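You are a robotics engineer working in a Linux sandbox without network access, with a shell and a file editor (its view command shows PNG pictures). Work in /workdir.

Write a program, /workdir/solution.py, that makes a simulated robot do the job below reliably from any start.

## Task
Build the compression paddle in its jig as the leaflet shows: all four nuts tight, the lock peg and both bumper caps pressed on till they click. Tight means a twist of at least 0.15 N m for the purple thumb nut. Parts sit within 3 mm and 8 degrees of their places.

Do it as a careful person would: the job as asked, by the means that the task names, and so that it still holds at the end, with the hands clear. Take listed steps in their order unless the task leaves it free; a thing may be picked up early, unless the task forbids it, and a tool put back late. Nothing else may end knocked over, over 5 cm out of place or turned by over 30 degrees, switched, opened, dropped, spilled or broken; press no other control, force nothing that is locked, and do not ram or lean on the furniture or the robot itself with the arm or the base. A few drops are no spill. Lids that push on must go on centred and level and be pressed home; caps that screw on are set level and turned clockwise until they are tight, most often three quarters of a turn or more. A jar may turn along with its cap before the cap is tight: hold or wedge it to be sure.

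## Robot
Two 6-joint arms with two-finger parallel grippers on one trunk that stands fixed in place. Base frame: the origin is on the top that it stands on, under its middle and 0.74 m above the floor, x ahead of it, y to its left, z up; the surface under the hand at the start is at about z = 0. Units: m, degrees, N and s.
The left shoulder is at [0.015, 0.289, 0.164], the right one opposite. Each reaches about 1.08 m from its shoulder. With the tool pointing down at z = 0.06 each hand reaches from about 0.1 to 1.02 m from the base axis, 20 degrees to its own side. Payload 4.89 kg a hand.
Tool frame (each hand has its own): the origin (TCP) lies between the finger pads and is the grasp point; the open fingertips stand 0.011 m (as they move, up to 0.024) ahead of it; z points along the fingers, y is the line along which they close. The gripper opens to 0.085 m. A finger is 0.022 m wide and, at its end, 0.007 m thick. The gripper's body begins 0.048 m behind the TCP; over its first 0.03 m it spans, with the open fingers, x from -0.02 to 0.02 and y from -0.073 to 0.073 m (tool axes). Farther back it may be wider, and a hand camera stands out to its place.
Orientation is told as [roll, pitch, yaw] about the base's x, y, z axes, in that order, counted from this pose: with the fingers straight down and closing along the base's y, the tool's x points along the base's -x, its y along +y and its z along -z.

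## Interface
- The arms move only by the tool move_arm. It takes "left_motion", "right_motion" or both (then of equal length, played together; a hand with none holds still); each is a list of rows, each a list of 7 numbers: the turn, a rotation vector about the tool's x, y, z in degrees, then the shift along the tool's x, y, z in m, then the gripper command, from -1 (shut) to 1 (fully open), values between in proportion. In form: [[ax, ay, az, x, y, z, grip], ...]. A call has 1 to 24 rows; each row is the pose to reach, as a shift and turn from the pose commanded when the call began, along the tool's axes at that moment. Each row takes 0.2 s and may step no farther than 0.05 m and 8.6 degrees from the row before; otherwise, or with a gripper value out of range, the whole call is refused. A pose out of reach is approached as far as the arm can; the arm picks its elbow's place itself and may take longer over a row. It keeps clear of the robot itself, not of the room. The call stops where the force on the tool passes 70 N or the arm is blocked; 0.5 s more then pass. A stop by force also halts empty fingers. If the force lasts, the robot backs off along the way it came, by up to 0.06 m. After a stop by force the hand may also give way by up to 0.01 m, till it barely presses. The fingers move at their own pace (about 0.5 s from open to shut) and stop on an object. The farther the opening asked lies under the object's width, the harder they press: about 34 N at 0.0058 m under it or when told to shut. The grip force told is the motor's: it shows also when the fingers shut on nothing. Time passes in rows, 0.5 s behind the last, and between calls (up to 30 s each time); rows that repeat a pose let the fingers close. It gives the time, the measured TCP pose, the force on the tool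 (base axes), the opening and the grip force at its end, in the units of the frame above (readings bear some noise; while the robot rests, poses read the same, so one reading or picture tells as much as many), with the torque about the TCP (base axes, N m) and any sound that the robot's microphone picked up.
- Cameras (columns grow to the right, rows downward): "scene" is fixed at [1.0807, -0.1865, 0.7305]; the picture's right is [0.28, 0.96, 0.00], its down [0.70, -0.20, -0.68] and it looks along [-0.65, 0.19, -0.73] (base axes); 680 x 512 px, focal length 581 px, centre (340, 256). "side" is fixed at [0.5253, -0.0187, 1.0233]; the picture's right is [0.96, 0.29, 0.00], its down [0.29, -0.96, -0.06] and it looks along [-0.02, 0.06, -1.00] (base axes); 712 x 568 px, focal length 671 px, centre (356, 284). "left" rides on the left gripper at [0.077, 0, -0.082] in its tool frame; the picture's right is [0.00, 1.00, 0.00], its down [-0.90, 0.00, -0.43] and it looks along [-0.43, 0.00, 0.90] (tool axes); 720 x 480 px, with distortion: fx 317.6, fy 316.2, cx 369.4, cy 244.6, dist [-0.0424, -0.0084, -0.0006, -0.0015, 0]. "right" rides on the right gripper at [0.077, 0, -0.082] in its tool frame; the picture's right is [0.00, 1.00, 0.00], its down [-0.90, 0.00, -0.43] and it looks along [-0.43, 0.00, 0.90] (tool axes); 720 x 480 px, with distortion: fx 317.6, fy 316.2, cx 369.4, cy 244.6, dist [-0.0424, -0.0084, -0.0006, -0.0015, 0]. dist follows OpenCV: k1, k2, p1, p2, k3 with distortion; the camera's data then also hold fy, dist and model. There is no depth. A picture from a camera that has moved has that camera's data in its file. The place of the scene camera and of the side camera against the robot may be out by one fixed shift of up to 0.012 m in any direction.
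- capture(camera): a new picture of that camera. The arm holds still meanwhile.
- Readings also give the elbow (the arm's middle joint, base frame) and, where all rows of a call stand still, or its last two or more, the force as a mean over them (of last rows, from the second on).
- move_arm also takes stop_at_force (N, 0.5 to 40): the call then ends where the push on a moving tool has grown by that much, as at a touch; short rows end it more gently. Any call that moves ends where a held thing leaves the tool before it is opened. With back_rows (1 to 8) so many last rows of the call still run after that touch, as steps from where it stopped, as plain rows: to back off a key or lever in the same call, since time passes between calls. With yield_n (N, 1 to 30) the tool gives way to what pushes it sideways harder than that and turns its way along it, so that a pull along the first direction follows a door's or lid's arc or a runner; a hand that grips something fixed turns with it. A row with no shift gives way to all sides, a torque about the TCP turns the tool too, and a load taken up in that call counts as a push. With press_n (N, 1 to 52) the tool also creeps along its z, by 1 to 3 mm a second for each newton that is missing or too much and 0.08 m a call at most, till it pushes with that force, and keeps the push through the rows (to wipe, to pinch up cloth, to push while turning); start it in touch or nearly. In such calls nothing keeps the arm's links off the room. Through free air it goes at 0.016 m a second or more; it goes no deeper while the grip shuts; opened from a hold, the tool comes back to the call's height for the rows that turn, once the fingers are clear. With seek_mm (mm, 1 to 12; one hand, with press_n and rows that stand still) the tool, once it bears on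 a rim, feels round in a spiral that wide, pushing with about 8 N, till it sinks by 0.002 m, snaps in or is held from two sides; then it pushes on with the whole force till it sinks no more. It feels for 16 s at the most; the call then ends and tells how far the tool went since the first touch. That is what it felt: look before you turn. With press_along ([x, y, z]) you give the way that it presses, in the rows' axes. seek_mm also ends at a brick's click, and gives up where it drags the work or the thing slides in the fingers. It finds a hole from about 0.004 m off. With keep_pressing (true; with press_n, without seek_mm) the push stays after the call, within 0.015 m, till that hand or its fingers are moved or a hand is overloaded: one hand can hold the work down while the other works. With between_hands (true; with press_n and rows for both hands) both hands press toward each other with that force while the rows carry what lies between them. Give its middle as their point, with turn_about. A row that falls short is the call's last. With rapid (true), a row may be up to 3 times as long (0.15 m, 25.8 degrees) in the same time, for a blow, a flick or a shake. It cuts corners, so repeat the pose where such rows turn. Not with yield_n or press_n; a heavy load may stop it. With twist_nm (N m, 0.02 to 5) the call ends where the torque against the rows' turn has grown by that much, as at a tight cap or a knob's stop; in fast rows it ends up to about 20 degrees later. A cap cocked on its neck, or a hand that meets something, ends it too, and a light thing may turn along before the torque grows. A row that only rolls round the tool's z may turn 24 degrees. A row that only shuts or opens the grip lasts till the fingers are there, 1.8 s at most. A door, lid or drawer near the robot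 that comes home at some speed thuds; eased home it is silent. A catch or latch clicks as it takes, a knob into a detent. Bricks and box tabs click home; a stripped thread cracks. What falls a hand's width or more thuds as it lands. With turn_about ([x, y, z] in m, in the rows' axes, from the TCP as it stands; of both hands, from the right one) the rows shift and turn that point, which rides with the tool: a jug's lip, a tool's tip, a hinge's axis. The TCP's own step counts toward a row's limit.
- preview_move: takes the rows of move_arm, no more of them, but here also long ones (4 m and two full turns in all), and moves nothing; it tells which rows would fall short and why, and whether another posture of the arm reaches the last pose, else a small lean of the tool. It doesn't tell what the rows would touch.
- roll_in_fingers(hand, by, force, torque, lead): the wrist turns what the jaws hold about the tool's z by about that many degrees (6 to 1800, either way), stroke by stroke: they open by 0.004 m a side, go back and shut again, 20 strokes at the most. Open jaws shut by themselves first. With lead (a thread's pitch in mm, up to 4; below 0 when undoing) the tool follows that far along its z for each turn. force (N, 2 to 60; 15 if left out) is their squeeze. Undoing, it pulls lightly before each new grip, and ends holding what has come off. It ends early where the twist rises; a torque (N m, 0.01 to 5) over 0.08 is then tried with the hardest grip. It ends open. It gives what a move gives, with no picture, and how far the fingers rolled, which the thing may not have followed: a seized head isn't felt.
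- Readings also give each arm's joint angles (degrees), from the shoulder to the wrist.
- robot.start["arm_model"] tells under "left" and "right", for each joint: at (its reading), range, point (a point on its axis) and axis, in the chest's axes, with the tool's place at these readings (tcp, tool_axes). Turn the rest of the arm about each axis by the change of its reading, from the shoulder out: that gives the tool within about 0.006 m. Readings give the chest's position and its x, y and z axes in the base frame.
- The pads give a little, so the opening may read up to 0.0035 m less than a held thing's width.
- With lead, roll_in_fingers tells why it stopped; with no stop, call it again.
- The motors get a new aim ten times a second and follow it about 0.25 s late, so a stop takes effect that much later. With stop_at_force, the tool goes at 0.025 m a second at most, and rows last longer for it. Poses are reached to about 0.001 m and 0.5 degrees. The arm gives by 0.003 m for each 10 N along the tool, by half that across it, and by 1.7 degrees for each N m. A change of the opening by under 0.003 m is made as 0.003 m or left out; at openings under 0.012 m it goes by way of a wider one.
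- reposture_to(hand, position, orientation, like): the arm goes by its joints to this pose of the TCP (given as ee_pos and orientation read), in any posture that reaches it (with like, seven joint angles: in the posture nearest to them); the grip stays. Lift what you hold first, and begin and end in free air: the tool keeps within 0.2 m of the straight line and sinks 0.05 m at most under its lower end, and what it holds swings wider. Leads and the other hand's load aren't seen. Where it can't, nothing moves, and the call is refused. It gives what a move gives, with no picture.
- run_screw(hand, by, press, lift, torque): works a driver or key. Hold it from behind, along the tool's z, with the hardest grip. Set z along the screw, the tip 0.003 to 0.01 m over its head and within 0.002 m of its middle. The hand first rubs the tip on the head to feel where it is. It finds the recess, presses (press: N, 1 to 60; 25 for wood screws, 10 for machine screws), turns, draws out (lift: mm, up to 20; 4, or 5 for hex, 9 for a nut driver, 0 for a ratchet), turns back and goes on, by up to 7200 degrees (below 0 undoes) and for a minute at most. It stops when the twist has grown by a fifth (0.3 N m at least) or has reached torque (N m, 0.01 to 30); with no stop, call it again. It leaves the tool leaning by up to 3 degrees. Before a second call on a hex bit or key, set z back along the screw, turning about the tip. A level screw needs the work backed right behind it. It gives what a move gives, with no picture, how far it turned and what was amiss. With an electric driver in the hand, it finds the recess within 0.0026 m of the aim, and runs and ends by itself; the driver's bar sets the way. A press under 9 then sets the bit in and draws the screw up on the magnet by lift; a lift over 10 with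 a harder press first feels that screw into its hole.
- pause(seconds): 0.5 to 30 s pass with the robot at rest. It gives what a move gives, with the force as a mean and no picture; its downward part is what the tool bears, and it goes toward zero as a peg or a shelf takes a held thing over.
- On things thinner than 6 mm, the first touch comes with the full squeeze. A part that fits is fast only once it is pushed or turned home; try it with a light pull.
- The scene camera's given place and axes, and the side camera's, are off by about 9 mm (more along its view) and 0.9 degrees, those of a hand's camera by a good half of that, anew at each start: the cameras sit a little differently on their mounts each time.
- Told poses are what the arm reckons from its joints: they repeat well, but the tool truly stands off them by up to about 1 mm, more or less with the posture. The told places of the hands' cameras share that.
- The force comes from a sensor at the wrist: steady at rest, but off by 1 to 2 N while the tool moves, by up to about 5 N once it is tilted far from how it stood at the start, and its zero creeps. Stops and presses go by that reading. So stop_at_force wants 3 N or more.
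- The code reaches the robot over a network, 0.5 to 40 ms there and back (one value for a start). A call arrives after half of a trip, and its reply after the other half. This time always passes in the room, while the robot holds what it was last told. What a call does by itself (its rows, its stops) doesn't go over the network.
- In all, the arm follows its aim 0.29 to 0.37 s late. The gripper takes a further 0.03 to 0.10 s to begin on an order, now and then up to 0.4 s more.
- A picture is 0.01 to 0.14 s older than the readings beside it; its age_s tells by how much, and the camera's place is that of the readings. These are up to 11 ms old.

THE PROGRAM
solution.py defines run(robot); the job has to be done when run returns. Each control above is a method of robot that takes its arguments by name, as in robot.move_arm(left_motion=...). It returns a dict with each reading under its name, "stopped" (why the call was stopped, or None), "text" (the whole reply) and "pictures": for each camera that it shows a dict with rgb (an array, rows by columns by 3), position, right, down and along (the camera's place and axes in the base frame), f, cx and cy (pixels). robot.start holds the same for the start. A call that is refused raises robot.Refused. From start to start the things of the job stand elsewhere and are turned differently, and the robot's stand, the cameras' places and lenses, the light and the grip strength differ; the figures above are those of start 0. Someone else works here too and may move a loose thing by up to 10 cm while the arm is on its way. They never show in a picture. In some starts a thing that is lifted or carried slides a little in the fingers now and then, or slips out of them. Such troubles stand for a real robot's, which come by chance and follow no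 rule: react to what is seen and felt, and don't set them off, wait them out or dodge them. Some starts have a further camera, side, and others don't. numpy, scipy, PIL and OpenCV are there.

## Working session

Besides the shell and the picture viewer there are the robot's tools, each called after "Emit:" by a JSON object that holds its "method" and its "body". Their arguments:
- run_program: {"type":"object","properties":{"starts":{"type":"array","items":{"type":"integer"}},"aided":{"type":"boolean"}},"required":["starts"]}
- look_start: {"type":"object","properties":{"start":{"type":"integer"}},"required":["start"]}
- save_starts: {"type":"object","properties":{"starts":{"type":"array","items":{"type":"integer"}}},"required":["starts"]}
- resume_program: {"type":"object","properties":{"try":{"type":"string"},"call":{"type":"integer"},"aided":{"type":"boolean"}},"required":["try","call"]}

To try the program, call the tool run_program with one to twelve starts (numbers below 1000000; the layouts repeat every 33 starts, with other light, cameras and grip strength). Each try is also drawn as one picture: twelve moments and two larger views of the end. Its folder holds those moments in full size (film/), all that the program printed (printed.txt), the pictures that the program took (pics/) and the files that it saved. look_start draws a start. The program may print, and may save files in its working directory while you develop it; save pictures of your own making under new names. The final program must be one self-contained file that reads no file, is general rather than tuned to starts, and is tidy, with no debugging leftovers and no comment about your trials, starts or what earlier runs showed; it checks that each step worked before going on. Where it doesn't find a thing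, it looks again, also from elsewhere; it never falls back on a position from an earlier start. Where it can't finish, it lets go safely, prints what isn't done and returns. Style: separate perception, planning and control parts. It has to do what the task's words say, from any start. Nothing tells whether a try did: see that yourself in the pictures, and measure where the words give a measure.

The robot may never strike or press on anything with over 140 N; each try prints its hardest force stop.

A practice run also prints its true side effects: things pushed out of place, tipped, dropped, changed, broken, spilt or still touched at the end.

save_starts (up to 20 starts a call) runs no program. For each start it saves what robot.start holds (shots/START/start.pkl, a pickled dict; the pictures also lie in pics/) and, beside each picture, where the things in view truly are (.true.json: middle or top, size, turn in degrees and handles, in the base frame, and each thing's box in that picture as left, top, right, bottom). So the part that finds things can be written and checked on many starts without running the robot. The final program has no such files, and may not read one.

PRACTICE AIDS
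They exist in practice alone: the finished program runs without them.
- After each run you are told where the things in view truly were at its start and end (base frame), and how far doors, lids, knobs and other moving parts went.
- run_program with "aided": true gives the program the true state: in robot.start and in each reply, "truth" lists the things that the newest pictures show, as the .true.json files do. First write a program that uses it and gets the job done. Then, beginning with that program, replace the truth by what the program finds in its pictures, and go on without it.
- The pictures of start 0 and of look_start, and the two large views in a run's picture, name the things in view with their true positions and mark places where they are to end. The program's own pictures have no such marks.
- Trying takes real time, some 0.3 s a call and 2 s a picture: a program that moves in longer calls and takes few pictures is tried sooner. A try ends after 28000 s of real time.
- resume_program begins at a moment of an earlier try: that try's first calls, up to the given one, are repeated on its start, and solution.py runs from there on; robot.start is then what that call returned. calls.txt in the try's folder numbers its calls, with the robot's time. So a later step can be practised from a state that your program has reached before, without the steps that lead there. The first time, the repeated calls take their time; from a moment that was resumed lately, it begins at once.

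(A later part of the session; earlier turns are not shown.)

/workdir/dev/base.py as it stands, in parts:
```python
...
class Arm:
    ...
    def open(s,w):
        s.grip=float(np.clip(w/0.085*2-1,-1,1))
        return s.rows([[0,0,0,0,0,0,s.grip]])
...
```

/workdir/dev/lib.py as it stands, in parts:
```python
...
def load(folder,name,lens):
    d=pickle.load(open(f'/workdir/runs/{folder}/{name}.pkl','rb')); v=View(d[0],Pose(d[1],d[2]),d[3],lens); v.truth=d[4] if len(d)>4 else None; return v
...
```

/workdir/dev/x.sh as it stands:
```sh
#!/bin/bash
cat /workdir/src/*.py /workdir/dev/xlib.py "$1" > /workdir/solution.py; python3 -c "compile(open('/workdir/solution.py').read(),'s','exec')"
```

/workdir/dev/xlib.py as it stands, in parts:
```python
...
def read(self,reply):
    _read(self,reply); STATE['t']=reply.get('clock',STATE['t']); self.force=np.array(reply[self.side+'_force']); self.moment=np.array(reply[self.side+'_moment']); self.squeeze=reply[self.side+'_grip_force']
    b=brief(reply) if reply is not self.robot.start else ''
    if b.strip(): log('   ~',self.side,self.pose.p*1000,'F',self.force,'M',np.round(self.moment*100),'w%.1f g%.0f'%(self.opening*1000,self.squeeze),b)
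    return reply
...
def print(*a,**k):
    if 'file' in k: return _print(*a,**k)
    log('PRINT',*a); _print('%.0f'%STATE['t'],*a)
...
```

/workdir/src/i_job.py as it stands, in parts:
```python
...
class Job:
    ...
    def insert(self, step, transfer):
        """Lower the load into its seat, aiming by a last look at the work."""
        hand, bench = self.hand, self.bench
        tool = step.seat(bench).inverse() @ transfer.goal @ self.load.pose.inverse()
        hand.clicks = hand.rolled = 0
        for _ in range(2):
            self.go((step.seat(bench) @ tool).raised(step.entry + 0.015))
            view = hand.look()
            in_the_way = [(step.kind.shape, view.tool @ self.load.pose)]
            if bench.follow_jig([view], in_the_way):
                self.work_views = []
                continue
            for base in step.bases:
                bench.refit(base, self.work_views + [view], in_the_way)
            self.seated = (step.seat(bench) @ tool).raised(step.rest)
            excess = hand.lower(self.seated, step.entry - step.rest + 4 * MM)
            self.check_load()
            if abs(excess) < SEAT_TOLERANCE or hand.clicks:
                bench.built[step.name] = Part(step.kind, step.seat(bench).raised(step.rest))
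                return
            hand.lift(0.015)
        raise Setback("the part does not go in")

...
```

Emit:
{"method": "resume_program", "body": {"try": "014_start0", "call": 312, "aided": true}}

```text
start 0: the program ran to its end; ended at 1351 s after 138 calls; force stops 0; side effects: none; picture: runs/021_start0/film.png
truly, at the start (base frame, m): black paddle jig middle [0.387, -0.049, 0.018], turned 56.0 degrees; grey carrier block middle [0.504, -0.26, 0.027], turned 135.0 degrees; clear spot cup middle [0.143, 0.09, 0.027], turned 136.0 degrees; silver side arm middle [0.544, -0.199, 0.014], turned -135.0 degrees; red coding pin middle [0.624, -0.004, 0.006], turned 132.0 degrees; silver side arm middle [0.585, -0.158, 0.014], turned -135.0 degrees; yellow coding pin middle [0.68, -0.129, 0.016], turned 143.0 degrees; purple thumb nut middle [0.265, 0.121, 0.011], turned 136.0 degrees; purple thumb nut middle [0.184, 0.264, 0.011], turned -35.0 degrees; purple thumb nut middle [0.312, 0.17, 0.011], turned 136.0 degrees; purple thumb nut middle [0.22, 0.29, 0.011], turned -110.0 degrees; teal bumper cap middle [0.741, -0.227, 0.007], turned -81.0 degrees; teal bumper cap middle [0.679, -0.084, 0.007], turned 128.0 degrees; steel lock peg middle [0.211, 0.222, 0.013], turned -10.0 degrees; paddle arm tray middle [0.573, -0.191, 0.006], turned 135.0 degrees; paddle leaflet middle [0.197, -0.214, 0.133], turned 134.0 degrees
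truly, at the end (base frame, m): black paddle jig middle [0.387, -0.049, 0.018], turned 56.0 degrees; grey carrier block middle [0.339, -0.016, 0.033], turned 56.0 degrees; clear spot cup middle [0.422, -0.072, 0.033], turned -124.0 degrees; silver side arm middle [0.36, -0.102, 0.048], turned 56.0 degrees; red coding pin middle [0.323, -0.042, 0.039], turned 177.0 degrees; silver side arm middle [0.426, -0.003, 0.048], turned 55.0 degrees; yellow coding pin middle [0.357, 0.008, 0.039], turned 65.0 degrees; purple thumb nut middle [0.306, -0.066, 0.057], turned 131.0 degrees; purple thumb nut middle [0.389, -0.122, 0.057], turned -94.0 degrees; purple thumb nut middle [0.373, 0.033, 0.057], turned 109.0 degrees; purple thumb nut middle [0.456, -0.023, 0.057], turned -136.0 degrees; teal bumper cap middle [0.482, -0.042, 0.057], turned -55.0 degrees; teal bumper cap middle [0.416, -0.14, 0.057], turned 77.0 degrees; steel lock peg middle [0.34, -0.017, 0.053], turned -1.0 degrees; paddle leaflet middle [0.197, -0.214, 0.133], turned 134.0 degrees; paddle arm tray middle [0.573, -0.191, 0.006], turned 135.0 degrees
1351 The paddle is built.
```

```bash
cd /workdir; cut -c1-200 runs/021_start0/log.txt | grep -v "refit "; grep "refit \(lock\|left cap\|right cap\)" runs/021_start0/log.txt
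```

```text
1122.8 STEP lock peg loose 3 call 313
1126.5   look 0 fetch/close_in/look_at
1126.5   recognised lock peg [113.3 199.6  12.9] t94 q0.73 | true-est [-0.3 -0.6] z-2.0 tilt 94
1130.4   look 1 fetch/close_in
1130.4   recognised lock peg [113.2 199.3  12.9] t94 q0.86 | true-est [-0.2 -0.3] z-2.0 tilt 94
1130.4   sharpen False d [0. 0. 0.] share 0.00 n0
1130.4  pick lock peg [113.2 199.3  12.9] t94 q0.86 | true-est [-0.2 -0.3] z-2.0 tilt 94 yaw310 tilt30 h2.0 s4.0 open42 tip0 roll5
1138.6  held w30.4 g34
1138.6  set_down at [135.  121.7  13.9] tilt 94
1143.3    ~ left [152.8 123.6  31.8] F [-1.4 -1.  -0.1] M [ 17.  -6. -15.] w30.4 g33 stopped in row 5 (left hand): TOUCH
1143.3   lowered, off goal [-0.2  0.   0.2] F [-1.4 -1.  -0.1]
1148.3   look 2 fetch/close_in/look_at
1148.3   recognised lock peg [146.  131.1  12.9] t94 q0.91 | true-est [-0.   0.9] z-2.0 tilt 94
1152.0   look 3 fetch/close_in
1152.0   recognised lock peg [146.4 131.6  12.9] t94 q0.76 | true-est [-0.4  0.4] z-2.0 tilt 94
1152.0   sharpen False d [0. 0. 0.] share 0.00 n0
1152.0  pick lock peg [146.4 131.6  12.9] t94 q0.76 | true-est [-0.4  0.4] z-2.0 tilt 94 yaw-140 tilt-30 h1.5 s1.5 open30 tip94 roll124
1160.9  held w17.7 g34
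1160.9  set_down at [146.5 131.3   4. ] tilt 0
1168.6    ~ left [154.5 113.6  24.5] F [-0.3 -1.7 -0.3] M [ 28.  14. -25.] w17.7 g33 stopped in row 4 (left hand): TOUCH
1168.6   lowered, off goal [-0.1 -0.3  1.8] F [-0.3 -1.7 -0.3]
1175.3   look 4 fetch/close_in/look_at
1175.3   recognised lock peg [146.5 131.2  19. ] t0 q0.86 | true-est [ 0.5 -0.2] z0.0 tilt 0
1178.5   look 5 fetch/close_in
1178.5   recognised NONE for lock peg [146.5 131.2  19. ] t0 q0.86 | true-est [ 0.5 -0.2] z0.0 tilt 0
1178.5   sharpen True d [-0.1  0.   0. ] share 0.82 n353
1178.5  pick lock peg [146.4 131.2  19. ] t0 q0.86 | true-est [ 0.6 -0.2] z-0.0 tilt 0 yaw300 tilt0 h5.0 s0.0 open30 tip0 roll13
1186.3  held w18.0 g34
1189.0   look 6 insert
1189.0   jig share 1.00 n93 in tool [-0.4 -0.1  0.6] tilt 0
1192.3    ~ left [339.9 -17.1  73.7] F [-0.6 -1.  -0.2] M [  7. -11.  -3.] w18.0 g34 stopped in row 6 (left hand): TOUCH
1192.3   lowered, off goal [ 0.5 -0.6 -0.8] F [-0.6 -1.  -0.2]
1199.3    ~ left [340.1 -16.9  98.8] F [-0.9 -0.8 -0.2] M [ 13. -11.  -1.] w0.0 g28 stopped in row 6 (left hand): TOUCH
1199.3   lowered, off goal [ 0.7 -0.4  6.8] F [-0.9 -0.8 -0.2]
1200.9   press 10 [339.5 -16.6  97.8] F [-2.1 -1.   8.9] clicks 0
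1202.5   press 15 [340.  -17.2  96.5] F [-2.7 -0.8 13.6] clicks 0
1204.1   press 20 [340.1 -17.1  95.8] F [-3.  -0.4 18.8] clicks 0
1205.7    ~ left [339.7 -16.8  92. ] F [-5.8  4.5 22.2] M [19.  4. -1.] w0.0 g24 heard: snap
1205.7   press 25 [339.7 -16.8  92. ] F [-5.8  4.5 22.2] clicks 1
1209.4   look 7 secure/inspect/look_at
1212.5   look 8 secure/inspect/look_at
1212.5   jig share 0.99 n320 
1212.5 STEP left cap loose 2 call 366
1217.1   look 9 fetch/close_in/look_at
1217.1   recognised cap [678.8 -83.5   7. ] t0 q0.89 | true-est [ 0.2 -0.5] z0.0 tilt 0
1220.7   look 10 fetch/close_in
1220.7   recognised cap [678.7 -83.8   7. ] t0 q0.87 | true-est [ 0.3 -0.2] z-0.0 tilt 0
1220.7   sharpen True d [ 0.   0.1 -0. ] share 0.88 n169
1220.7  pick cap [678.8 -83.6   7. ] t0 q0.87 | true-est [ 0.2 -0.4] z0.0 tilt 0 yaw225 tilt0 h3.0 s-5.0 open29 tip0 roll106
1228.7  held w15.1 g21
1228.7  set_down at [ 626.5 -132.7    4. ] tilt 0
1233.8    ~ left [ 630.2 -129.2   31.9] F [-0.8 -0.8  0. ] M [14. -7. -1.] w15.1 g21 stopped in row 6 (left hand): TOUCH
1233.8   lowered, off goal [ 0.2 -0.1  0.9] F [-0.8 -0.8  0. ]
1239.7   look 11 fetch/close_in/look_at
1239.7   recognised cap [ 626.9 -132.6   11. ] t0 q0.79 | true-est [ 0.1 -0.4] z0.0 tilt 0
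1243.0   look 12 fetch/close_in
1243.0   recognised cap [ 627.  -132.5   11. ] t0 q0.86 | true-est [-0.  -0.5] z0.0 tilt 0
1243.0   sharpen True d [-0. -0. -0.] share 0.84 n165
1243.0  pick cap [ 627.  -132.6   11. ] t0 q0.86 | true-est [ 0.  -0.4] z0.0 tilt 0 yaw225 tilt0 h3.0 s0.0 open29 tip0 roll100
1251.3  held w15.1 g21
1254.4   look 13 insert
1254.4   jig share 0.97 n61 in tool [ 0.1  0.1 -0.1] tilt 0
1258.3    ~ left [ 417.  -140.3   78.1] F [-0.9 -0.2  0.9] M [  5. -12.  -2.] w16.8 g34 stopped in row 9 (left hand): TOUCH
1258.3   lowered, off goal [ 0.1  0.  -0.1] F [-0.9 -0.2  0.9]
1266.1    ~ left [ 417.  -140.7   89.1] F [-0.7 -0.8  0.9] M [16. -7. -1.] w0.0 g24 stopped in row 6 (left hand): TOUCH
1266.1   lowered, off goal [ 0.1 -0.4  1.1] F [-0.7 -0.8  0.9]
1267.7   press 10 [ 416.6 -139.6   88.7] F [-0.1 -3.   7.9] clicks 0
1269.3   press 15 [ 416.8 -139.1   88.5] F [-1.7 -6.7 13.7] clicks 0
1270.9    ~ left [ 416.9 -138.8   87.4] F [ 0.7 -8.5 16.9] M [ 0.  1. -1.] w0.0 g24 heard: snap
1270.9   press 20 [ 416.9 -138.8   87.4] F [ 0.7 -8.5 16.9] clicks 1
1275.0   look 14 secure/inspect/look_at
1278.1   look 15 secure/inspect/look_at
1278.1   jig share 0.96 n363 
1278.1 STEP right cap loose 1 call 405
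1281.5   look 16 fetch/close_in/look_at
1281.5   recognised cap [ 741.2 -227.7    7. ] t0 q0.98 | true-est [-0.2  0.7] z-0.0 tilt 0
1285.0   look 17 fetch/close_in
1285.0   recognised cap [ 740.4 -227.3    7. ] t0 q0.85 | true-est [0.6 0.3] z-0.0 tilt 0
1285.0   sharpen True d [ 0.  -0.1 -0. ] share 0.75 n104
1285.0  pick cap [ 740.5 -227.4    7. ] t0 q0.85 | true-est [0.5 0.4] z0.0 tilt 0 yaw270 tilt-15 h3.0 s0.0 open29 tip0 roll57
1293.0  held w15.1 g21
1293.0  set_down at [ 614.5 -144.7    4. ] tilt 0
1298.8    ~ left [ 614.7 -140.9   33. ] F [-1.2 -0.4 -0.7] M [  2. -19.   7.] w15.1 g21 stopped in row 6 (left hand): TOUCH
1298.8   lowered, off goal [ 0.2  0.4 -0. ] F [-1.2 -0.4 -0.7]
1304.7   look 18 fetch/close_in/look_at
1304.7   recognised cap [ 615.1 -144.3   11. ] t0 q0.84 | true-est [-0.1  0.3] z0.0 tilt 0
1307.9   look 19 fetch/close_in
1307.9   recognised cap [ 614.9 -144.3   11. ] t0 q0.76 | true-est [0.1 0.3] z0.0 tilt 0
1307.9   sharpen True d [ 0.1  0.  -0. ] share 0.80 n158
1307.9  pick cap [ 615.  -144.3   11. ] t0 q0.76 | true-est [0.  0.3] z0.0 tilt 0 yaw270 tilt0 h3.0 s0.0 open29 tip0 roll54
1315.6  held w15.1 g21
1317.6   look 20 insert
1317.6   jig share 0.95 n41 in tool [ 0.1 -0.1 -0.3] tilt 0
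1321.5    ~ left [483.4 -41.8  83.5] F [-1.3 -0.2  0.5] M [  3. -11.  -3.] w16.8 g34 stopped in row 6 (left hand): TOUCH
1321.5   lowered, off goal [ 0.2 -0.7  5.3] F [-1.3 -0.2  0.5]
1323.5   look 21 insert
1323.5   jig share 0.98 n40 in tool [-0.8  0.2  0.2] tilt 0
1327.4    ~ left [483.  -40.6  78.1] F [-1.8 -0.5  0.4] M [  7. -23.  -3.] w16.8 g34 stopped in row 9 (left hand): TOUCH
1327.4   lowered, off goal [-0.1  0.6 -0.1] F [-1.8 -0.5  0.4]
1335.3    ~ left [483.3 -41.2  88.9] F [-1.5 -0.4  0.9] M [  4. -17.  -3.] w0.0 g28 stopped in row 7 (left hand): TOUCH
1335.3   lowered, off goal [ 0.2 -0.   0.9] F [-1.5 -0.4  0.9]
1336.9   press 10 [482.3 -41.8  88.6] F [ 1.8  1.3 11. ] clicks 0
1338.5   press 15 [481.9 -41.9  88.5] F [ 3.7  1.  14.9] clicks 0
1340.1    ~ left [482.1 -42.   87.6] F [ 6.4  2.7 19.1] M [ 22. -33.  -3.] w0.0 g24 heard: snap
1340.1   press 20 [482.1 -42.   87.6] F [ 6.4  2.7 19.1] clicks 1
1344.2   look 22 secure/inspect/look_at
1347.1   look 23 secure/inspect/look_at
1347.1   jig share 0.98 n320 
1351.1 PRINT The paddle is built.
1212.5   refit lock peg d [ 0.5 -0.5 -0. ] -0.0 deg share 0.83 n359  true-est [ 0.1 -0. ] z0.0 tilt 2
1278.1   refit left cap d [-0.4  0.7 -0. ] -0.0 deg share 0.90 n160  true-est [ 0.6 -0.4] z0.0 tilt 0
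1347.1   refit right cap d [-1.  -0.6  0. ] -0.0 deg share 0.91 n162  true-est [-0.1 -0.2] z0.0 tilt 0
```

View /workdir/runs/021_start0/film.png

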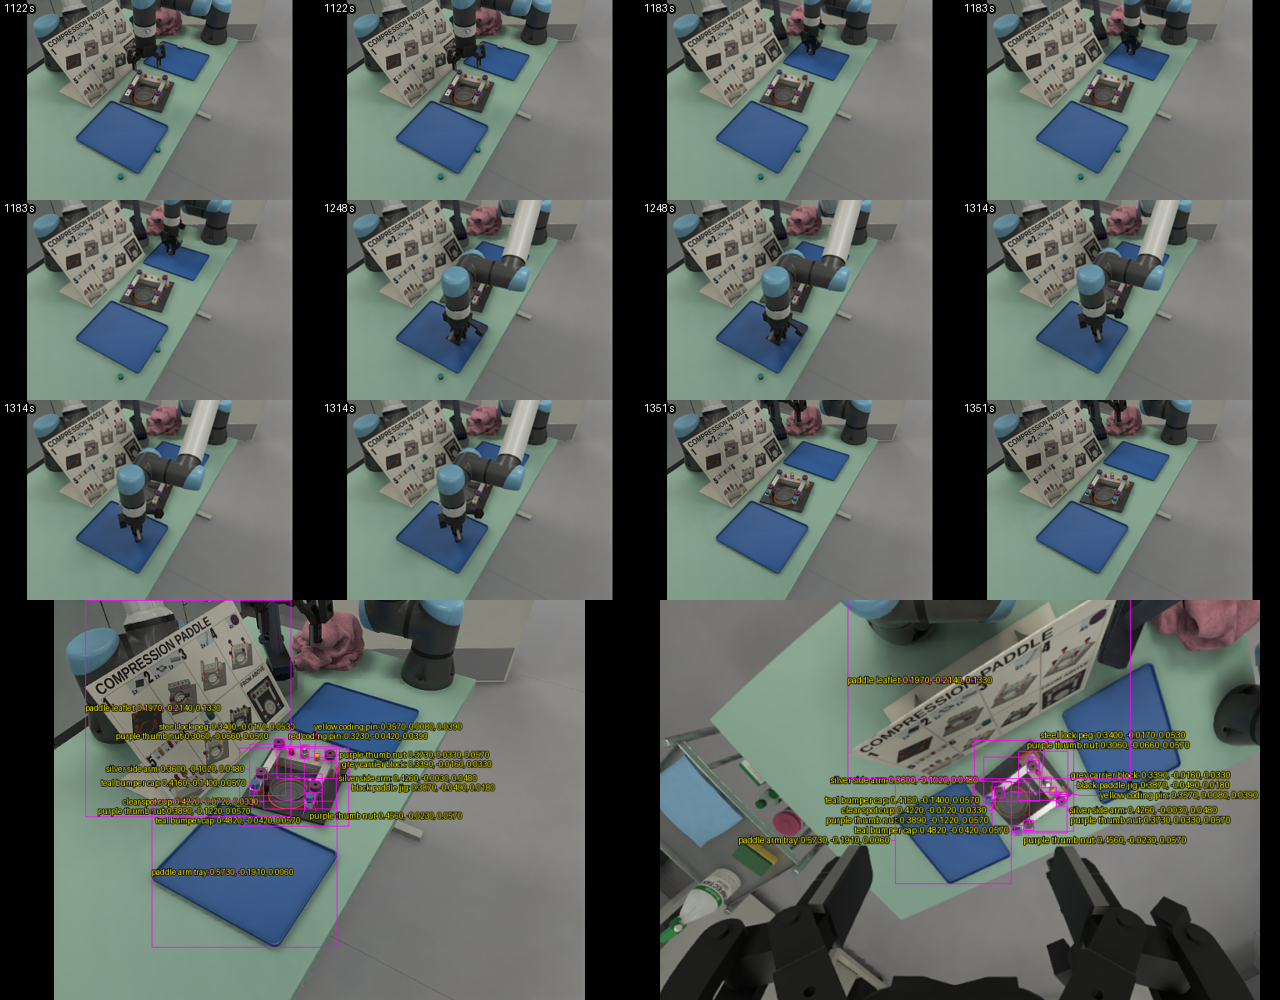

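```bash
cd /workdir; python3 - <<'E'
import pickle,glob,os
for s in sorted(int(os.path.basename(d)) for d in glob.glob('shots/*')):
    st=pickle.load(open(f'shots/{s}/start.pkl','rb')); l,r=st['left_joint angles'],st['right_joint angles']
    if l[5]<0 or r[5]<0 or abs(l[3])<20 or l[3]<0 or r[3]<0: print(s,l,r,st['left_ee_pos'])
E
sed -i 's/        hand.clicks = hand.rolled = 0\n        for _ in range(2):/X/' src/i_job.py; python3 - <<'E'
p='/workdir/src/i_job.py'; s=open(p).read()
s=s.replace("""        hand.clicks = hand.rolled = 0
        for _ in range(2):""","""        hand.clicks = hand.rolled = 0
        for _ in range(3):""")
open(p,'w').write(s)
E
dev/x.sh dev/none.py
```

```text
5 [19.6, 11.3, 0.0, 88.7, 99.9, 90.0, 19.6] [18.8, 7.1, 0.0, 82.3, 269.4, -90.0, -161.3] [0.5515, 0.1033, 0.2708]
```

Emit:
{"method": "run_program", "body": {"starts": [2,3,6,8,10,11,12,14,15,16,17,19], "aided": true}}

```text
start 2: the program ran to its end; ended at 1543 s after 506 calls; force stops 0; side effects: none; picture: runs/022_start2/film.png
truly, at the start (base frame, m): black paddle jig middle [0.354, -0.057, 0.018], turned 135.0 degrees; grey carrier block middle [0.466, -0.289, 0.027], turned 131.0 degrees; clear spot cup middle [0.121, 0.067, 0.027], turned 133.0 degrees; silver side arm middle [0.51, -0.23, 0.014], turned -139.0 degrees; red coding pin middle [0.612, -0.174, 0.016], turned -103.0 degrees; silver side arm middle [0.554, -0.191, 0.014], turned -139.0 degrees; yellow coding pin middle [0.406, 0.127, 0.012], turned -153.0 degrees; purple thumb nut middle [0.244, 0.091, 0.011], turned 133.0 degrees; purple thumb nut middle [0.272, 0.26, 0.007], turned 90.0 degrees; purple thumb nut middle [0.294, 0.137, 0.011], turned 133.0 degrees; purple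 thumb nut middle [0.215, 0.24, 0.011], turned 179.0 degrees; teal bumper cap middle [0.694, -0.205, 0.011], turned -112.0 degrees; teal bumper cap middle [0.462, 0.034, 0.007], turned 111.0 degrees; steel lock peg middle [0.15, 0.153, 0.013], turned -76.0 degrees; paddle arm tray middle [0.54, -0.224, 0.006], turned 131.0 degrees; paddle leaflet middle [0.176, -0.257, 0.133], turned 135.0 degrees
truly, at the end (base frame, m): black paddle jig middle [0.354, -0.057, 0.018], turned 135.0 degrees; grey carrier block middle [0.313, -0.098, 0.033], turned 135.0 degrees; clear spot cup middle [0.384, -0.027, 0.033], turned 135.0 degrees; silver side arm middle [0.401, -0.095, 0.048], turned 135.0 degrees; red coding pin middle [0.335, -0.119, 0.039], turned -178.0 degrees; silver side arm middle [0.317, -0.01, 0.048], turned 135.0 degrees; yellow coding pin middle [0.292, -0.076, 0.039], turned 147.0 degrees; purple thumb nut middle [0.356, -0.14, 0.057], turned -136.0 degrees; purple thumb nut middle [0.427, -0.07, 0.057], turned 116.0 degrees; purple thumb nut middle [0.271, -0.055, 0.057], turned -151.0 degrees; purple thumb nut middle [0.342, 0.016, 0.057], turned 135.0 degrees; teal bumper cap middle [0.45, -0.047, 0.057], turned -112.0 degrees; teal bumper cap middle [0.365, 0.038, 0.057], turned 111.0 degrees; steel lock peg middle [0.313, -0.098, 0.053], turned -31.0 degrees; paddle leaflet middle [0.176, -0.257, 0.133], turned 135.0 degrees; paddle cup tray middle [0.181, 0.122, 0.006], turned 133.0 degrees
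112 cup: the part does not go in
195 block: the part does not go in
329 right arm: the part does not go in
1371 left cap: the part does not go in
1413 left cap: the part does not go in
1544 The paddle is built.

start 3: the program ran to its end; ended at 1273 s after 386 calls; force stops 0; side effects: none; picture: runs/022_start3/film.png
truly, at the start (base frame, m): black paddle jig middle [0.398, 0.021, 0.018], turned 130.0 degrees; grey carrier block middle [0.468, -0.295, 0.027], turned 135.0 degrees; clear spot cup middle [0.126, 0.069, 0.027], turned 135.0 degrees; silver side arm middle [0.508, -0.234, 0.014], turned -135.0 degrees; red coding pin middle [0.566, -0.169, 0.016], turned 127.0 degrees; silver side arm middle [0.549, -0.193, 0.014], turned -135.0 degrees; yellow coding pin middle [0.617, -0.209, 0.016], turned 10.0 degrees; purple thumb nut middle [0.248, 0.098, 0.011], turned 135.0 degrees; purple thumb nut middle [0.221, 0.137, 0.011], turned -118.0 degrees; purple thumb nut middle [0.296, 0.146, 0.011], turned 135.0 degrees; purple thumb nut middle [0.15, 0.185, 0.011], turned 76.0 degrees; teal bumper cap middle [0.702, -0.297, 0.007], turned 102.0 degrees; teal bumper cap middle [0.653, -0.162, 0.011], turned -41.0 degrees; steel lock peg middle [0.201, 0.245, 0.013], turned -57.0 degrees; paddle arm tray middle [0.537, -0.226, 0.006], turned 135.0 degrees; paddle leaflet middle [0.161, -0.241, 0.133], turned 133.0 degrees
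truly, at the end (base frame, m): black paddle jig middle [0.398, 0.021, 0.018], turned 130.0 degrees; grey carrier block middle [0.354, -0.016, 0.033], turned 130.0 degrees; clear spot cup middle [0.431, 0.048, 0.033], turned 130.0 degrees; silver side arm middle [0.365, 0.07, 0.048], turned 129.0 degrees; red coding pin middle [0.374, -0.04, 0.039], turned 167.0 degrees; silver side arm middle [0.443, -0.021, 0.048], turned 129.0 degrees; yellow coding pin middle [0.335, 0.006, 0.039], turned -10.0 degrees; purple thumb nut middle [0.393, -0.062, 0.057], turned 110.0 degrees; purple thumb nut middle [0.316, 0.03, 0.057], turned -68.0 degrees; purple thumb nut middle [0.47, 0.002, 0.057], turned 126.0 degrees; purple thumb nut middle [0.393, 0.093, 0.057], turned 73.0 degrees; teal bumper cap middle [0.418, 0.113, 0.057], turned 172.0 degrees; teal bumper cap middle [0.495, 0.022, 0.057], turned -31.0 degrees; steel lock peg middle [0.354, -0.016, 0.053], turned -29.0 degrees; paddle cup tray middle [0.184, 0.127, 0.006], turned 135.0 degrees; paddle leaflet middle [0.161, -0.241, 0.133], turned 133.0 degrees
1154 left cap: the part does not go in
1274 The paddle is built.

start 6: the program ran to its end; ended at 1326 s after 392 calls; force stops 0; side effects: none; picture: runs/022_start6/film.png
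truly, at the start (base frame, m): black paddle jig middle [0.395, -0.036, 0.018], turned -50.0 degrees; grey carrier block middle [0.468, -0.295, 0.027], turned 135.0 degrees; clear spot cup middle [0.117, 0.084, 0.027], turned -41.0 degrees; silver side arm middle [0.508, -0.234, 0.014], turned -135.0 degrees; red coding pin middle [0.57, -0.028, 0.012], turned 141.0 degrees; silver side arm middle [0.549, -0.193, 0.014], turned -135.0 degrees; yellow coding pin middle [0.664, -0.141, 0.012], turned 158.0 degrees; purple thumb nut middle [0.249, 0.108, 0.011], turned 143.0 degrees; purple thumb nut middle [0.199, 0.123, 0.011], turned -25.0 degrees; purple thumb nut middle [0.291, 0.162, 0.011], turned 143.0 degrees; purple thumb nut middle [0.209, 0.21, 0.011], turned 76.0 degrees; teal bumper cap middle [0.691, -0.241, 0.007], turned -20.0 degrees; teal bumper cap middle [0.624, -0.175, 0.011], turned 135.0 degrees; steel lock peg middle [0.184, 0.269, 0.013], turned -4.0 degrees; paddle leaflet middle [0.173, -0.255, 0.133], turned 135.0 degrees; paddle arm tray middle [0.537, -0.226, 0.006], turned 135.0 degrees
truly, at the end (base frame, m): black paddle jig middle [0.395, -0.036, 0.018], turned -50.0 degrees; grey carrier block middle [0.439, 0.001, 0.033], turned 130.0 degrees; clear spot cup middle [0.363, -0.063, 0.033], turned -50.0 degrees; silver side arm middle [0.429, -0.086, 0.048], turned -49.0 degrees; red coding pin middle [0.42, 0.024, 0.039], turned 60.0 degrees; silver side arm middle [0.351, 0.006, 0.048], turned -49.0 degrees; yellow coding pin middle [0.459, -0.022, 0.039], turned 139.0 degrees; purple thumb nut middle [0.401, 0.047, 0.057], turned -169.0 degrees; purple thumb nut middle [0.324, -0.018, 0.057], turned -17.0 degrees; purple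 thumb nut middle [0.478, -0.044, 0.057], turned 80.0 degrees; purple thumb nut middle [0.402, -0.109, 0.057], turned 149.0 degrees; teal bumper cap middle [0.378, -0.131, 0.057], turned -84.0 degrees; teal bumper cap middle [0.3, -0.039, 0.057], turned 166.0 degrees; steel lock peg middle [0.439, 0.001, 0.053], turned -66.0 degrees; paddle leaflet middle [0.173, -0.255, 0.133], turned 135.0 degrees; paddle arm tray middle [0.537, -0.226, 0.006], turned 135.0 degrees
1188 left cap: the part does not go in
1326 The paddle is built.

start 8: the program ran to its end; ended at 1635 s after 588 calls; force stops 0; side effects: none; picture: runs/022_start8/film.png
truly, at the start (base frame, m): black paddle jig middle [0.354, 0.014, 0.018], turned 135.0 degrees; grey carrier block middle [0.476, -0.218, 0.027], turned 132.0 degrees; clear spot cup middle [0.138, 0.135, 0.027], turned 138.0 degrees; silver side arm middle [0.52, -0.159, 0.014], turned -138.0 degrees; red coding pin middle [0.498, 0.092, 0.012], turned -17.0 degrees; silver side arm middle [0.563, -0.12, 0.014], turned -138.0 degrees; yellow coding pin middle [0.595, -0.105, 0.016], turned -173.0 degrees; purple thumb nut middle [0.259, 0.169, 0.011], turned 138.0 degrees; purple thumb nut middle [0.218, 0.308, 0.011], turned -161.0 degrees; purple thumb nut middle [0.305, 0.219, 0.011], turned 138.0 degrees; purple thumb nut middle [0.243, 0.239, 0.011], turned 72.0 degrees; teal bumper cap middle [0.691, -0.223, 0.007], turned -67.0 degrees; teal bumper cap middle [0.653, -0.096, 0.011], turned -153.0 degrees; steel lock peg middle [0.286, 0.262, 0.013], turned -163.0 degrees; paddle arm tray middle [0.549, -0.153, 0.006], turned 132.0 degrees; paddle cup tray middle [0.193, 0.195, 0.006], turned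 138.0 degrees
truly, at the end (base frame, m): black paddle jig middle [0.353, 0.014, 0.018], turned 135.0 degrees; grey carrier block middle [0.314, -0.026, 0.033], turned 135.0 degrees; clear spot cup middle [0.385, 0.043, 0.033], turned -45.0 degrees; silver side arm middle [0.402, -0.023, 0.048], turned 134.0 degrees; red coding pin middle [0.335, -0.047, 0.039], turned 28.0 degrees; silver side arm middle [0.317, 0.061, 0.048], turned 134.0 degrees; yellow coding pin middle [0.292, -0.006, 0.039], turned 112.0 degrees; purple thumb nut middle [0.356, -0.069, 0.057], turned 109.0 degrees; purple thumb nut middle [0.342, 0.086, 0.057], turned 179.0 degrees; purple thumb nut middle [0.271, 0.016, 0.057], turned 89.0 degrees; purple thumb nut middle [0.427, 0.001, 0.057], turned 111.0 degrees; teal bumper cap middle [0.365, 0.108, 0.057], turned -86.0 degrees; teal bumper cap middle [0.45, 0.025, 0.057], turned -156.0 degrees; steel lock peg middle [0.314, -0.027, 0.053], turned 63.0 degrees; paddle leaflet middle [0.205, -0.212, 0.133], turned 132.0 degrees; paddle cup tray middle [0.193, 0.195, 0.006], turned 138.0 degrees
1202 left cap: the part does not go in
1244 left cap: the part does not go in
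1289 left cap: the part does not go in
1354 left cap: the part does not go in
1397 left cap: the part does not go in
1439 left cap: the part does not go in
1486 left cap: the part does not go in
1570 right cap: the part does not go in
1635 The paddle is built.

start 10: the program ran to its end; ended at 1548 s after 552 calls; force stops 0; side effects: none; picture: runs/022_start10/film.png
truly, at the start (base frame, m): black paddle jig middle [0.354, -0.056, 0.018], turned 135.0 degrees; grey carrier block middle [0.482, -0.301, 0.027], turned 136.0 degrees; clear spot cup middle [0.137, 0.085, 0.027], turned 127.0 degrees; silver side arm middle [0.522, -0.239, 0.014], turned -134.0 degrees; red coding pin middle [0.453, 0.084, 0.012], turned -33.0 degrees; silver side arm middle [0.562, -0.197, 0.014], turned -134.0 degrees; yellow coding pin middle [0.665, -0.16, 0.016], turned -60.0 degrees; purple thumb nut middle [0.262, 0.098, 0.011], turned 127.0 degrees; purple thumb nut middle [0.214, 0.121, 0.011], turned 77.0 degrees; purple thumb nut middle [0.316, 0.139, 0.011], turned 127.0 degrees; purple thumb nut middle [0.15, 0.188, 0.011], turned 76.0 degrees; teal bumper cap middle [0.746, -0.252, 0.007], turned 131.0 degrees; teal bumper cap middle [0.51, 0.027, 0.007], turned -123.0 degrees; steel lock peg middle [0.265, 0.224, 0.013], turned -33.0 degrees; paddle leaflet middle [0.181, -0.245, 0.133], turned 130.0 degrees; paddle arm tray middle [0.55, -0.231, 0.006], turned 136.0 degrees
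truly, at the end (base frame, m): black paddle jig middle [0.354, -0.057, 0.018], turned 135.0 degrees; grey carrier block middle [0.313, -0.098, 0.033], turned 135.0 degrees; clear spot cup middle [0.385, -0.028, 0.033], turned 135.0 degrees; silver side arm middle [0.402, -0.095, 0.048], turned 135.0 degrees; red coding pin middle [0.335, -0.119, 0.039], turned 12.0 degrees; silver side arm middle [0.317, -0.01, 0.048], turned 135.0 degrees; yellow coding pin middle [0.293, -0.076, 0.039], turned -75.0 degrees; purple thumb nut middle [0.356, -0.14, 0.057], turned -144.0 degrees; purple thumb nut middle [0.428, -0.07, 0.057], turned 172.0 degrees; purple thumb nut middle [0.271, -0.055, 0.057], turned -141.0 degrees; purple thumb nut middle [0.343, 0.015, 0.057], turned 78.0 degrees; teal bumper cap middle [0.366, 0.037, 0.057], turned 131.0 degrees; teal bumper cap middle [0.45, -0.047, 0.057], turned -108.0 degrees; steel lock peg middle [0.314, -0.098, 0.054], turned 25.0 degrees; paddle leaflet middle [0.181, -0.245, 0.133], turned 130.0 degrees; paddle cup tray middle [0.202, 0.135, 0.006], turned 127.0 degrees
1163 left cap: the part does not go in
1205 left cap: the part does not go in
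1269 left cap: the part does not go in
1313 left cap: the part does not go in
1358 left cap: the part does not go in
1448 right cap: the part does not go in
1490 right cap: the part does not go in
1548 The paddle is built.

start 11: the program ran to its end; ended at 1263 s after 362 calls; force stops 0; side effects: none; picture: runs/022_start11/film.png
truly, at the start (base frame, m): black paddle jig middle [0.358, -0.019, 0.018], turned -134.0 degrees; grey carrier block middle [0.477, -0.271, 0.027], turned 135.0 degrees; clear spot cup middle [0.137, 0.175, 0.027], turned 120.0 degrees; silver side arm middle [0.517, -0.209, 0.014], turned -135.0 degrees; red coding pin middle [0.411, 0.114, 0.012], turned 141.0 degrees; silver side arm middle [0.557, -0.168, 0.014], turned -135.0 degrees; yellow coding pin middle [0.508, 0.079, 0.012], turned 40.0 degrees; purple thumb nut middle [0.284, 0.14, 0.011], turned 133.0 degrees; purple thumb nut middle [0.196, 0.277, 0.011], turned 52.0 degrees; purple thumb nut middle [0.333, 0.186, 0.011], turned 133.0 degrees; purple thumb nut middle [0.299, 0.227, 0.011], turned -42.0 degrees; teal bumper cap middle [0.748, -0.225, 0.007], turned 145.0 degrees; teal bumper cap middle [0.445, 0.137, 0.007], turned -122.0 degrees; steel lock peg middle [0.262, 0.28, 0.013], turned -165.0 degrees; paddle arm tray middle [0.546, -0.201, 0.006], turned 135.0 degrees; paddle leaflet middle [0.204, -0.228, 0.133], turned 134.0 degrees
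truly, at the end (base frame, m): black paddle jig middle [0.358, -0.019, 0.018], turned -134.0 degrees; grey carrier block middle [0.4, -0.058, 0.033], turned -134.0 degrees; clear spot cup middle [0.327, 0.009, 0.033], turned 46.0 degrees; silver side arm middle [0.394, 0.029, 0.048], turned -133.0 degrees; red coding pin middle [0.421, -0.037, 0.039], turned 173.0 degrees; silver side arm middle [0.311, -0.059, 0.048], turned -133.0 degrees; yellow coding pin middle [0.379, -0.079, 0.039], turned 27.0 degrees; purple thumb nut middle [0.442, -0.015, 0.057], turned 179.0 degrees; purple thumb nut middle [0.285, -0.034, 0.057], turned -106.0 degrees; purple thumb nut middle [0.358, -0.102, 0.057], turned -133.0 degrees; purple thumb nut middle [0.368, 0.052, 0.057], turned 18.0 degrees; teal bumper cap middle [0.261, -0.013, 0.057], turned 133.0 degrees; teal bumper cap middle [0.345, 0.075, 0.057], turned -135.0 degrees; steel lock peg middle [0.4, -0.058, 0.053], turned 11.0 degrees; paddle leaflet middle [0.204, -0.228, 0.133], turned 134.0 degrees; paddle cup tray middle [0.22, 0.171, 0.006], turned 133.0 degrees
1263 The paddle is built.

start 12: the program ran to its end; ended at 1442 s after 437 calls; force stops 0; side effects: none; picture: runs/022_start12/film.png
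truly, at the start (base frame, m): black paddle jig middle [0.334, -0.079, 0.018], turned -145.0 degrees; grey carrier block middle [0.476, -0.287, 0.027], turned 133.0 degrees; clear spot cup middle [0.126, 0.064, 0.027], turned 135.0 degrees; silver side arm middle [0.518, -0.227, 0.014], turned -137.0 degrees; red coding pin middle [0.409, 0.101, 0.012], turned 17.0 degrees; silver side arm middle [0.56, -0.187, 0.014], turned -137.0 degrees; yellow coding pin middle [0.438, 0.034, 0.012], turned 141.0 degrees; purple thumb nut middle [0.249, 0.094, 0.011], turned 135.0 degrees; purple thumb nut middle [0.139, 0.212, 0.011], turned 178.0 degrees; purple thumb nut middle [0.297, 0.142, 0.011], turned 135.0 degrees; purple thumb nut middle [0.245, 0.237, 0.011], turned 90.0 degrees; teal bumper cap middle [0.673, -0.315, 0.007], turned -21.0 degrees; teal bumper cap middle [0.566, -0.148, 0.011], turned 129.0 degrees; steel lock peg middle [0.152, 0.127, 0.013], turned -117.0 degrees; paddle leaflet middle [0.18, -0.242, 0.133], turned 136.0 degrees; paddle arm tray middle [0.548, -0.22, 0.006], turned 133.0 degrees
truly, at the end (base frame, m): black paddle jig middle [0.334, -0.079, 0.018], turned -144.0 degrees; grey carrier block middle [0.367, -0.125, 0.033], turned -144.0 degrees; clear spot cup middle [0.308, -0.045, 0.033], turned -145.0 degrees; silver side arm middle [0.377, -0.038, 0.048], turned -143.0 degrees; red coding pin middle [0.392, -0.108, 0.039], turned -67.0 degrees; silver side arm middle [0.28, -0.109, 0.048], turned -144.0 degrees; yellow coding pin middle [0.343, -0.143, 0.039], turned -163.0 degrees; purple thumb nut middle [0.416, -0.09, 0.057], turned 34.0 degrees; purple thumb nut middle [0.259, -0.079, 0.057], turned 136.0 degrees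; purple thumb nut middle [0.319, -0.16, 0.057], turned 86.0 degrees; purple thumb nut middle [0.357, -0.01, 0.057], turned -23.0 degrees; teal bumper cap middle [0.24, -0.054, 0.057], turned -29.0 degrees; teal bumper cap middle [0.337, 0.016, 0.057], turned 121.0 degrees; steel lock peg middle [0.368, -0.125, 0.053], turned 45.0 degrees; paddle leaflet middle [0.18, -0.242, 0.133], turned 136.0 degrees; paddle cup tray middle [0.184, 0.123, 0.006], turned 135.0 degrees
199 right arm: the part does not go in
228 right arm: the part left the fingers
1122 yellow pin: the part left the fingers
1442 The paddle is built.

start 14: the program ran to its end; ended at 1280 s after 365 calls; force stops 0; side effects: none; picture: runs/022_start14/film.png
truly, at the start (base frame, m): black paddle jig middle [0.354, -0.056, 0.018], turned 135.0 degrees; grey carrier block middle [0.454, -0.3, 0.027], turned 137.0 degrees; clear spot cup middle [0.087, 0.122, 0.027], turned 121.0 degrees; silver side arm middle [0.492, -0.237, 0.014], turned -133.0 degrees; red coding pin middle [0.377, 0.09, 0.012], turned 153.0 degrees; silver side arm middle [0.531, -0.194, 0.014], turned -133.0 degrees; yellow coding pin middle [0.574, -0.159, 0.016], turned -120.0 degrees; purple thumb nut middle [0.238, 0.088, 0.011], turned 131.0 degrees; purple thumb nut middle [0.164, 0.197, 0.011], turned 99.0 degrees; purple thumb nut middle [0.29, 0.133, 0.011], turned 131.0 degrees; purple thumb nut middle [0.273, 0.175, 0.011], turned 174.0 degrees; teal bumper cap middle [0.707, -0.296, 0.007], turned -130.0 degrees; teal bumper cap middle [0.502, 0.021, 0.007], turned -131.0 degrees; steel lock peg middle [0.203, 0.27, 0.013], turned -141.0 degrees; paddle leaflet middle [0.171, -0.249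, 0.133], turned 133.0 degrees; paddle arm tray middle [0.521, -0.228, 0.006], turned 137.0 degrees
truly, at the end (base frame, m): black paddle jig middle [0.354, -0.057, 0.018], turned 135.0 degrees; grey carrier block middle [0.313, -0.098, 0.033], turned 135.0 degrees; clear spot cup middle [0.385, -0.027, 0.033], turned -45.0 degrees; silver side arm middle [0.318, -0.009, 0.048], turned 134.0 degrees; red coding pin middle [0.335, -0.118, 0.039], turned 78.0 degrees; silver side arm middle [0.402, -0.094, 0.048], turned 134.0 degrees; yellow coding pin middle [0.292, -0.076, 0.039], turned -60.0 degrees; purple thumb nut middle [0.356, -0.14, 0.057], turned 102.0 degrees; purple thumb nut middle [0.342, 0.016, 0.057], turned 66.0 degrees; purple thumb nut middle [0.271, -0.055, 0.057], turned -176.0 degrees; purple thumb nut middle [0.427, -0.07, 0.057], turned -114.0 degrees; teal bumper cap middle [0.367, 0.038, 0.057], turned -69.0 degrees; teal bumper cap middle [0.451, -0.047, 0.057], turned -147.0 degrees; steel lock peg middle [0.313, -0.098, 0.053], turned -27.0 degrees; paddle leaflet middle [0.171, -0.249, 0.133], turned 133.0 degrees; paddle arm tray middle [0.521, -0.228, 0.006], turned 137.0 degrees
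1280 The paddle is built.

start 15: the program ran to its end; ended at 1287 s after 381 calls; force stops 0; side effects: none; picture: runs/022_start15/film.png
truly, at the start (base frame, m): black paddle jig middle [0.353, -0.08, 0.018], turned 128.0 degrees; grey carrier block middle [0.468, -0.295, 0.027], turned 135.0 degrees; clear spot cup middle [0.103, 0.109, 0.027], turned -98.0 degrees; silver side arm middle [0.508, -0.234, 0.014], turned -135.0 degrees; red coding pin middle [0.442, 0.021, 0.012], turned -19.0 degrees; silver side arm middle [0.549, -0.193, 0.014], turned -135.0 degrees; yellow coding pin middle [0.405, 0.06, 0.012], turned 117.0 degrees; purple thumb nut middle [0.248, 0.098, 0.011], turned 135.0 degrees; purple thumb nut middle [0.197, 0.252, 0.011], turned 64.0 degrees; purple thumb nut middle [0.296, 0.146, 0.011], turned 135.0 degrees; purple thumb nut middle [0.266, 0.262, 0.007], turned -19.0 degrees; teal bumper cap middle [0.698, -0.262, 0.007], turned -88.0 degrees; teal bumper cap middle [0.618, -0.133, 0.011], turned -91.0 degrees; steel lock peg middle [0.164, 0.199, 0.013], turned 141.0 degrees; paddle leaflet middle [0.181, -0.261, 0.133], turned 132.0 degrees; paddle arm tray middle [0.537, -0.226, 0.006], turned 135.0 degrees
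truly, at the end (base frame, m): black paddle jig middle [0.353, -0.08, 0.018], turned 128.0 degrees; grey carrier block middle [0.307, -0.115, 0.033], turned 127.0 degrees; clear spot cup middle [0.386, -0.054, 0.033], turned -53.0 degrees; silver side arm middle [0.395, -0.123, 0.048], turned 127.0 degrees; red coding pin middle [0.325, -0.139, 0.039], turned -117.0 degrees; silver side arm middle [0.322, -0.029, 0.048], turned 128.0 degrees; yellow coding pin middle [0.289, -0.091, 0.039], turned 65.0 degrees; purple thumb nut middle [0.344, -0.163, 0.057], turned 108.0 degrees; purple thumb nut middle [0.35, -0.006, 0.057], turned 41.0 degrees; purple thumb nut middle [0.271, -0.067, 0.057], turned 85.0 degrees; purple thumb nut middle [0.423, -0.101, 0.057], turned 27.0 degrees; teal bumper cap middle [0.376, 0.013, 0.057], turned -127.0 degrees; teal bumper cap middle [0.449, -0.082, 0.057], turned -99.0 degrees; steel lock peg middle [0.308, -0.115, 0.053], turned 13.0 degrees; paddle leaflet middle [0.181, -0.261, 0.133], turned 132.0 degrees; paddle arm tray middle [0.537, -0.226, 0.006], turned 135.0 degrees
1287 The paddle is built.

start 16: the program ran to its end; ended at 1389 s after 435 calls; force stops 0; side effects: none; picture: runs/022_start16/film.png
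truly, at the start (base frame, m): black paddle jig middle [0.354, 0.014, 0.018], turned 135.0 degrees; grey carrier block middle [0.492, -0.258, 0.027], turned 144.0 degrees; clear spot cup middle [0.144, 0.156, 0.027], turned -44.0 degrees; silver side arm middle [0.522, -0.191, 0.014], turned -126.0 degrees; red coding pin middle [0.565, -0.054, 0.016], turned -121.0 degrees; silver side arm middle [0.556, -0.144, 0.014], turned -126.0 degrees; yellow coding pin middle [0.492, 0.099, 0.012], turned 24.0 degrees; purple thumb nut middle [0.248, 0.169, 0.011], turned 135.0 degrees; purple thumb nut middle [0.24, 0.357, 0.007], turned -149.0 degrees; purple thumb nut middle [0.296, 0.217, 0.011], turned 135.0 degrees; purple thumb nut middle [0.175, 0.274, 0.011], turned -32.0 degrees; teal bumper cap middle [0.641, -0.208, 0.011], turned -34.0 degrees; teal bumper cap middle [0.518, 0.067, 0.007], turned -120.0 degrees; steel lock peg middle [0.227, 0.22, 0.013], turned 31.0 degrees; paddle arm tray middle [0.55, -0.179, 0.006], turned 144.0 degrees; paddle leaflet middle [0.19, -0.213, 0.133], turned 133.0 degrees
truly, at the end (base frame, m): black paddle jig middle [0.353, 0.014, 0.018], turned 135.0 degrees; grey carrier block middle [0.313, -0.027, 0.033], turned 135.0 degrees; clear spot cup middle [0.384, 0.043, 0.033], turned 135.0 degrees; silver side arm middle [0.316, 0.061, 0.048], turned 134.0 degrees; red coding pin middle [0.335, -0.048, 0.039], turned 149.0 degrees; silver side arm middle [0.401, -0.024, 0.048], turned 135.0 degrees; yellow coding pin middle [0.292, -0.006, 0.039], turned -51.0 degrees; purple thumb nut middle [0.356, -0.069, 0.057], turned 108.0 degrees; purple thumb nut middle [0.342, 0.086, 0.057], turned 128.0 degrees; purple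 thumb nut middle [0.271, 0.016, 0.057], turned 125.0 degrees; purple thumb nut middle [0.427, 0.001, 0.057], turned -175.0 degrees; teal bumper cap middle [0.449, 0.024, 0.057], turned 11.0 degrees; teal bumper cap middle [0.365, 0.109, 0.057], turned -133.0 degrees; steel lock peg middle [0.313, -0.027, 0.053], turned -26.0 degrees; paddle leaflet middle [0.19, -0.213, 0.133], turned 133.0 degrees; paddle cup tray middle [0.184, 0.198, 0.006], turned 135.0 degrees
429 right nut on the block: the part does not go in
1224 left cap: the part does not go in
1267 left cap: the part does not go in
1389 The paddle is built.

start 17: the program ran to its end; ended at 1293 s after 389 calls; force stops 0; side effects: none; picture: runs/022_start17/film.png
truly, at the start (base frame, m): black paddle jig middle [0.354, -0.056, 0.018], turned 135.0 degrees; grey carrier block middle [0.457, -0.295, 0.027], turned 135.0 degrees; clear spot cup middle [0.086, 0.097, 0.027], turned 134.0 degrees; silver side arm middle [0.497, -0.233, 0.014], turned -135.0 degrees; red coding pin middle [0.474, 0.067, 0.012], turned 136.0 degrees; silver side arm middle [0.538, -0.192, 0.014], turned -135.0 degrees; yellow coding pin middle [0.6, -0.212, 0.016], turned 36.0 degrees; purple thumb nut middle [0.249, 0.09, 0.011], turned 137.0 degrees; purple thumb nut middle [0.143, 0.146, 0.011], turned -6.0 degrees; purple thumb nut middle [0.295, 0.14, 0.011], turned 137.0 degrees; purple thumb nut middle [0.228, 0.212, 0.011], turned 75.0 degrees; teal bumper cap middle [0.655, -0.367, 0.007], turned 142.0 degrees; teal bumper cap middle [0.618, -0.15, 0.011], turned 122.0 degrees; steel lock peg middle [0.187, 0.257, 0.013], turned 37.0 degrees; paddle leaflet middle [0.195, -0.268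, 0.133], turned 129.0 degrees; paddle arm tray middle [0.526, -0.225, 0.006], turned 135.0 degrees
truly, at the end (base frame, m): black paddle jig middle [0.354, -0.056, 0.018], turned 135.0 degrees; grey carrier block middle [0.313, -0.097, 0.033], turned 135.0 degrees; clear spot cup middle [0.384, -0.027, 0.033], turned 135.0 degrees; silver side arm middle [0.402, -0.095, 0.048], turned 135.0 degrees; red coding pin middle [0.335, -0.118, 0.039], turned -179.0 degrees; silver side arm middle [0.318, -0.009, 0.048], turned 134.0 degrees; yellow coding pin middle [0.292, -0.076, 0.039], turned 5.0 degrees; purple thumb nut middle [0.356, -0.14, 0.057], turned -132.0 degrees; purple thumb nut middle [0.342, 0.016, 0.057], turned 39.0 degrees; purple thumb nut middle [0.271, -0.055, 0.057], turned -150.0 degrees; purple thumb nut middle [0.426, -0.069, 0.057], turned 16.0 degrees; teal bumper cap middle [0.366, 0.038, 0.057], turned 97.0 degrees; teal bumper cap middle [0.45, -0.046, 0.057], turned 121.0 degrees; steel lock peg middle [0.313, -0.097, 0.053], turned -77.0 degrees; paddle leaflet middle [0.195, -0.268, 0.133], turned 129.0 degrees; paddle arm tray middle [0.526, -0.225, 0.006], turned 135.0 degrees
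587 left nut on the cup: the fingers missed the part
1162 left cap: the part does not go in
1293 The paddle is built.

start 19: the program ran to its end; ended at 1331 s after 418 calls; force stops 0; side effects: none; picture: runs/022_start19/film.png
truly, at the start (base frame, m): black paddle jig middle [0.354, -0.056, 0.018], turned 135.0 degrees; grey carrier block middle [0.468, -0.295, 0.027], turned 135.0 degrees; clear spot cup middle [0.127, 0.05, 0.027], turned 135.0 degrees; silver side arm middle [0.508, -0.234, 0.014], turned -135.0 degrees; red coding pin middle [0.416, 0.058, 0.012], turned 179.0 degrees; silver side arm middle [0.549, -0.193, 0.014], turned -135.0 degrees; yellow coding pin middle [0.561, -0.043, 0.012], turned 97.0 degrees; purple thumb nut middle [0.249, 0.079, 0.011], turned 135.0 degrees; purple thumb nut middle [0.275, 0.26, 0.007], turned -29.0 degrees; purple thumb nut middle [0.297, 0.127, 0.011], turned 135.0 degrees; purple thumb nut middle [0.188, 0.176, 0.011], turned 174.0 degrees; teal bumper cap middle [0.757, -0.245, 0.007], turned -138.0 degrees; teal bumper cap middle [0.641, -0.114, 0.007], turned -10.0 degrees; steel lock peg middle [0.21, 0.219, 0.013], turned 79.0 degrees; paddle leaflet middle [0.169, -0.258, 0.133], turned 132.0 degrees; paddle arm tray middle [0.537, -0.226, 0.006], turned 135.0 degrees
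truly, at the end (base frame, m): black paddle jig middle [0.354, -0.057, 0.018], turned 135.0 degrees; grey carrier block middle [0.314, -0.097, 0.033], turned 135.0 degrees; clear spot cup middle [0.385, -0.028, 0.033], turned 135.0 degrees; silver side arm middle [0.402, -0.094, 0.048], turned 135.0 degrees; red coding pin middle [0.335, -0.118, 0.039], turned 134.0 degrees; silver side arm middle [0.316, -0.01, 0.048], turned 135.0 degrees; yellow coding pin middle [0.292, -0.076, 0.039], turned 129.0 degrees; purple thumb nut middle [0.356, -0.139, 0.057], turned -135.0 degrees; purple thumb nut middle [0.342, 0.015, 0.057], turned -78.0 degrees; purple thumb nut middle [0.271, -0.055, 0.057], turned -148.0 degrees; purple thumb nut middle [0.427, -0.07, 0.057], turned 50.0 degrees; teal bumper cap middle [0.45, -0.046, 0.057], turned -167.0 degrees; teal bumper cap middle [0.364, 0.038, 0.057], turned 20.0 degrees; steel lock peg middle [0.314, -0.098, 0.054], turned -48.0 degrees; paddle leaflet middle [0.169, -0.258, 0.133], turned 132.0 degrees; paddle cup tray middle [0.185, 0.108, 0.006], turned 135.0 degrees
1232 left cap: the part does not go in
1332 The paddle is built.
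```

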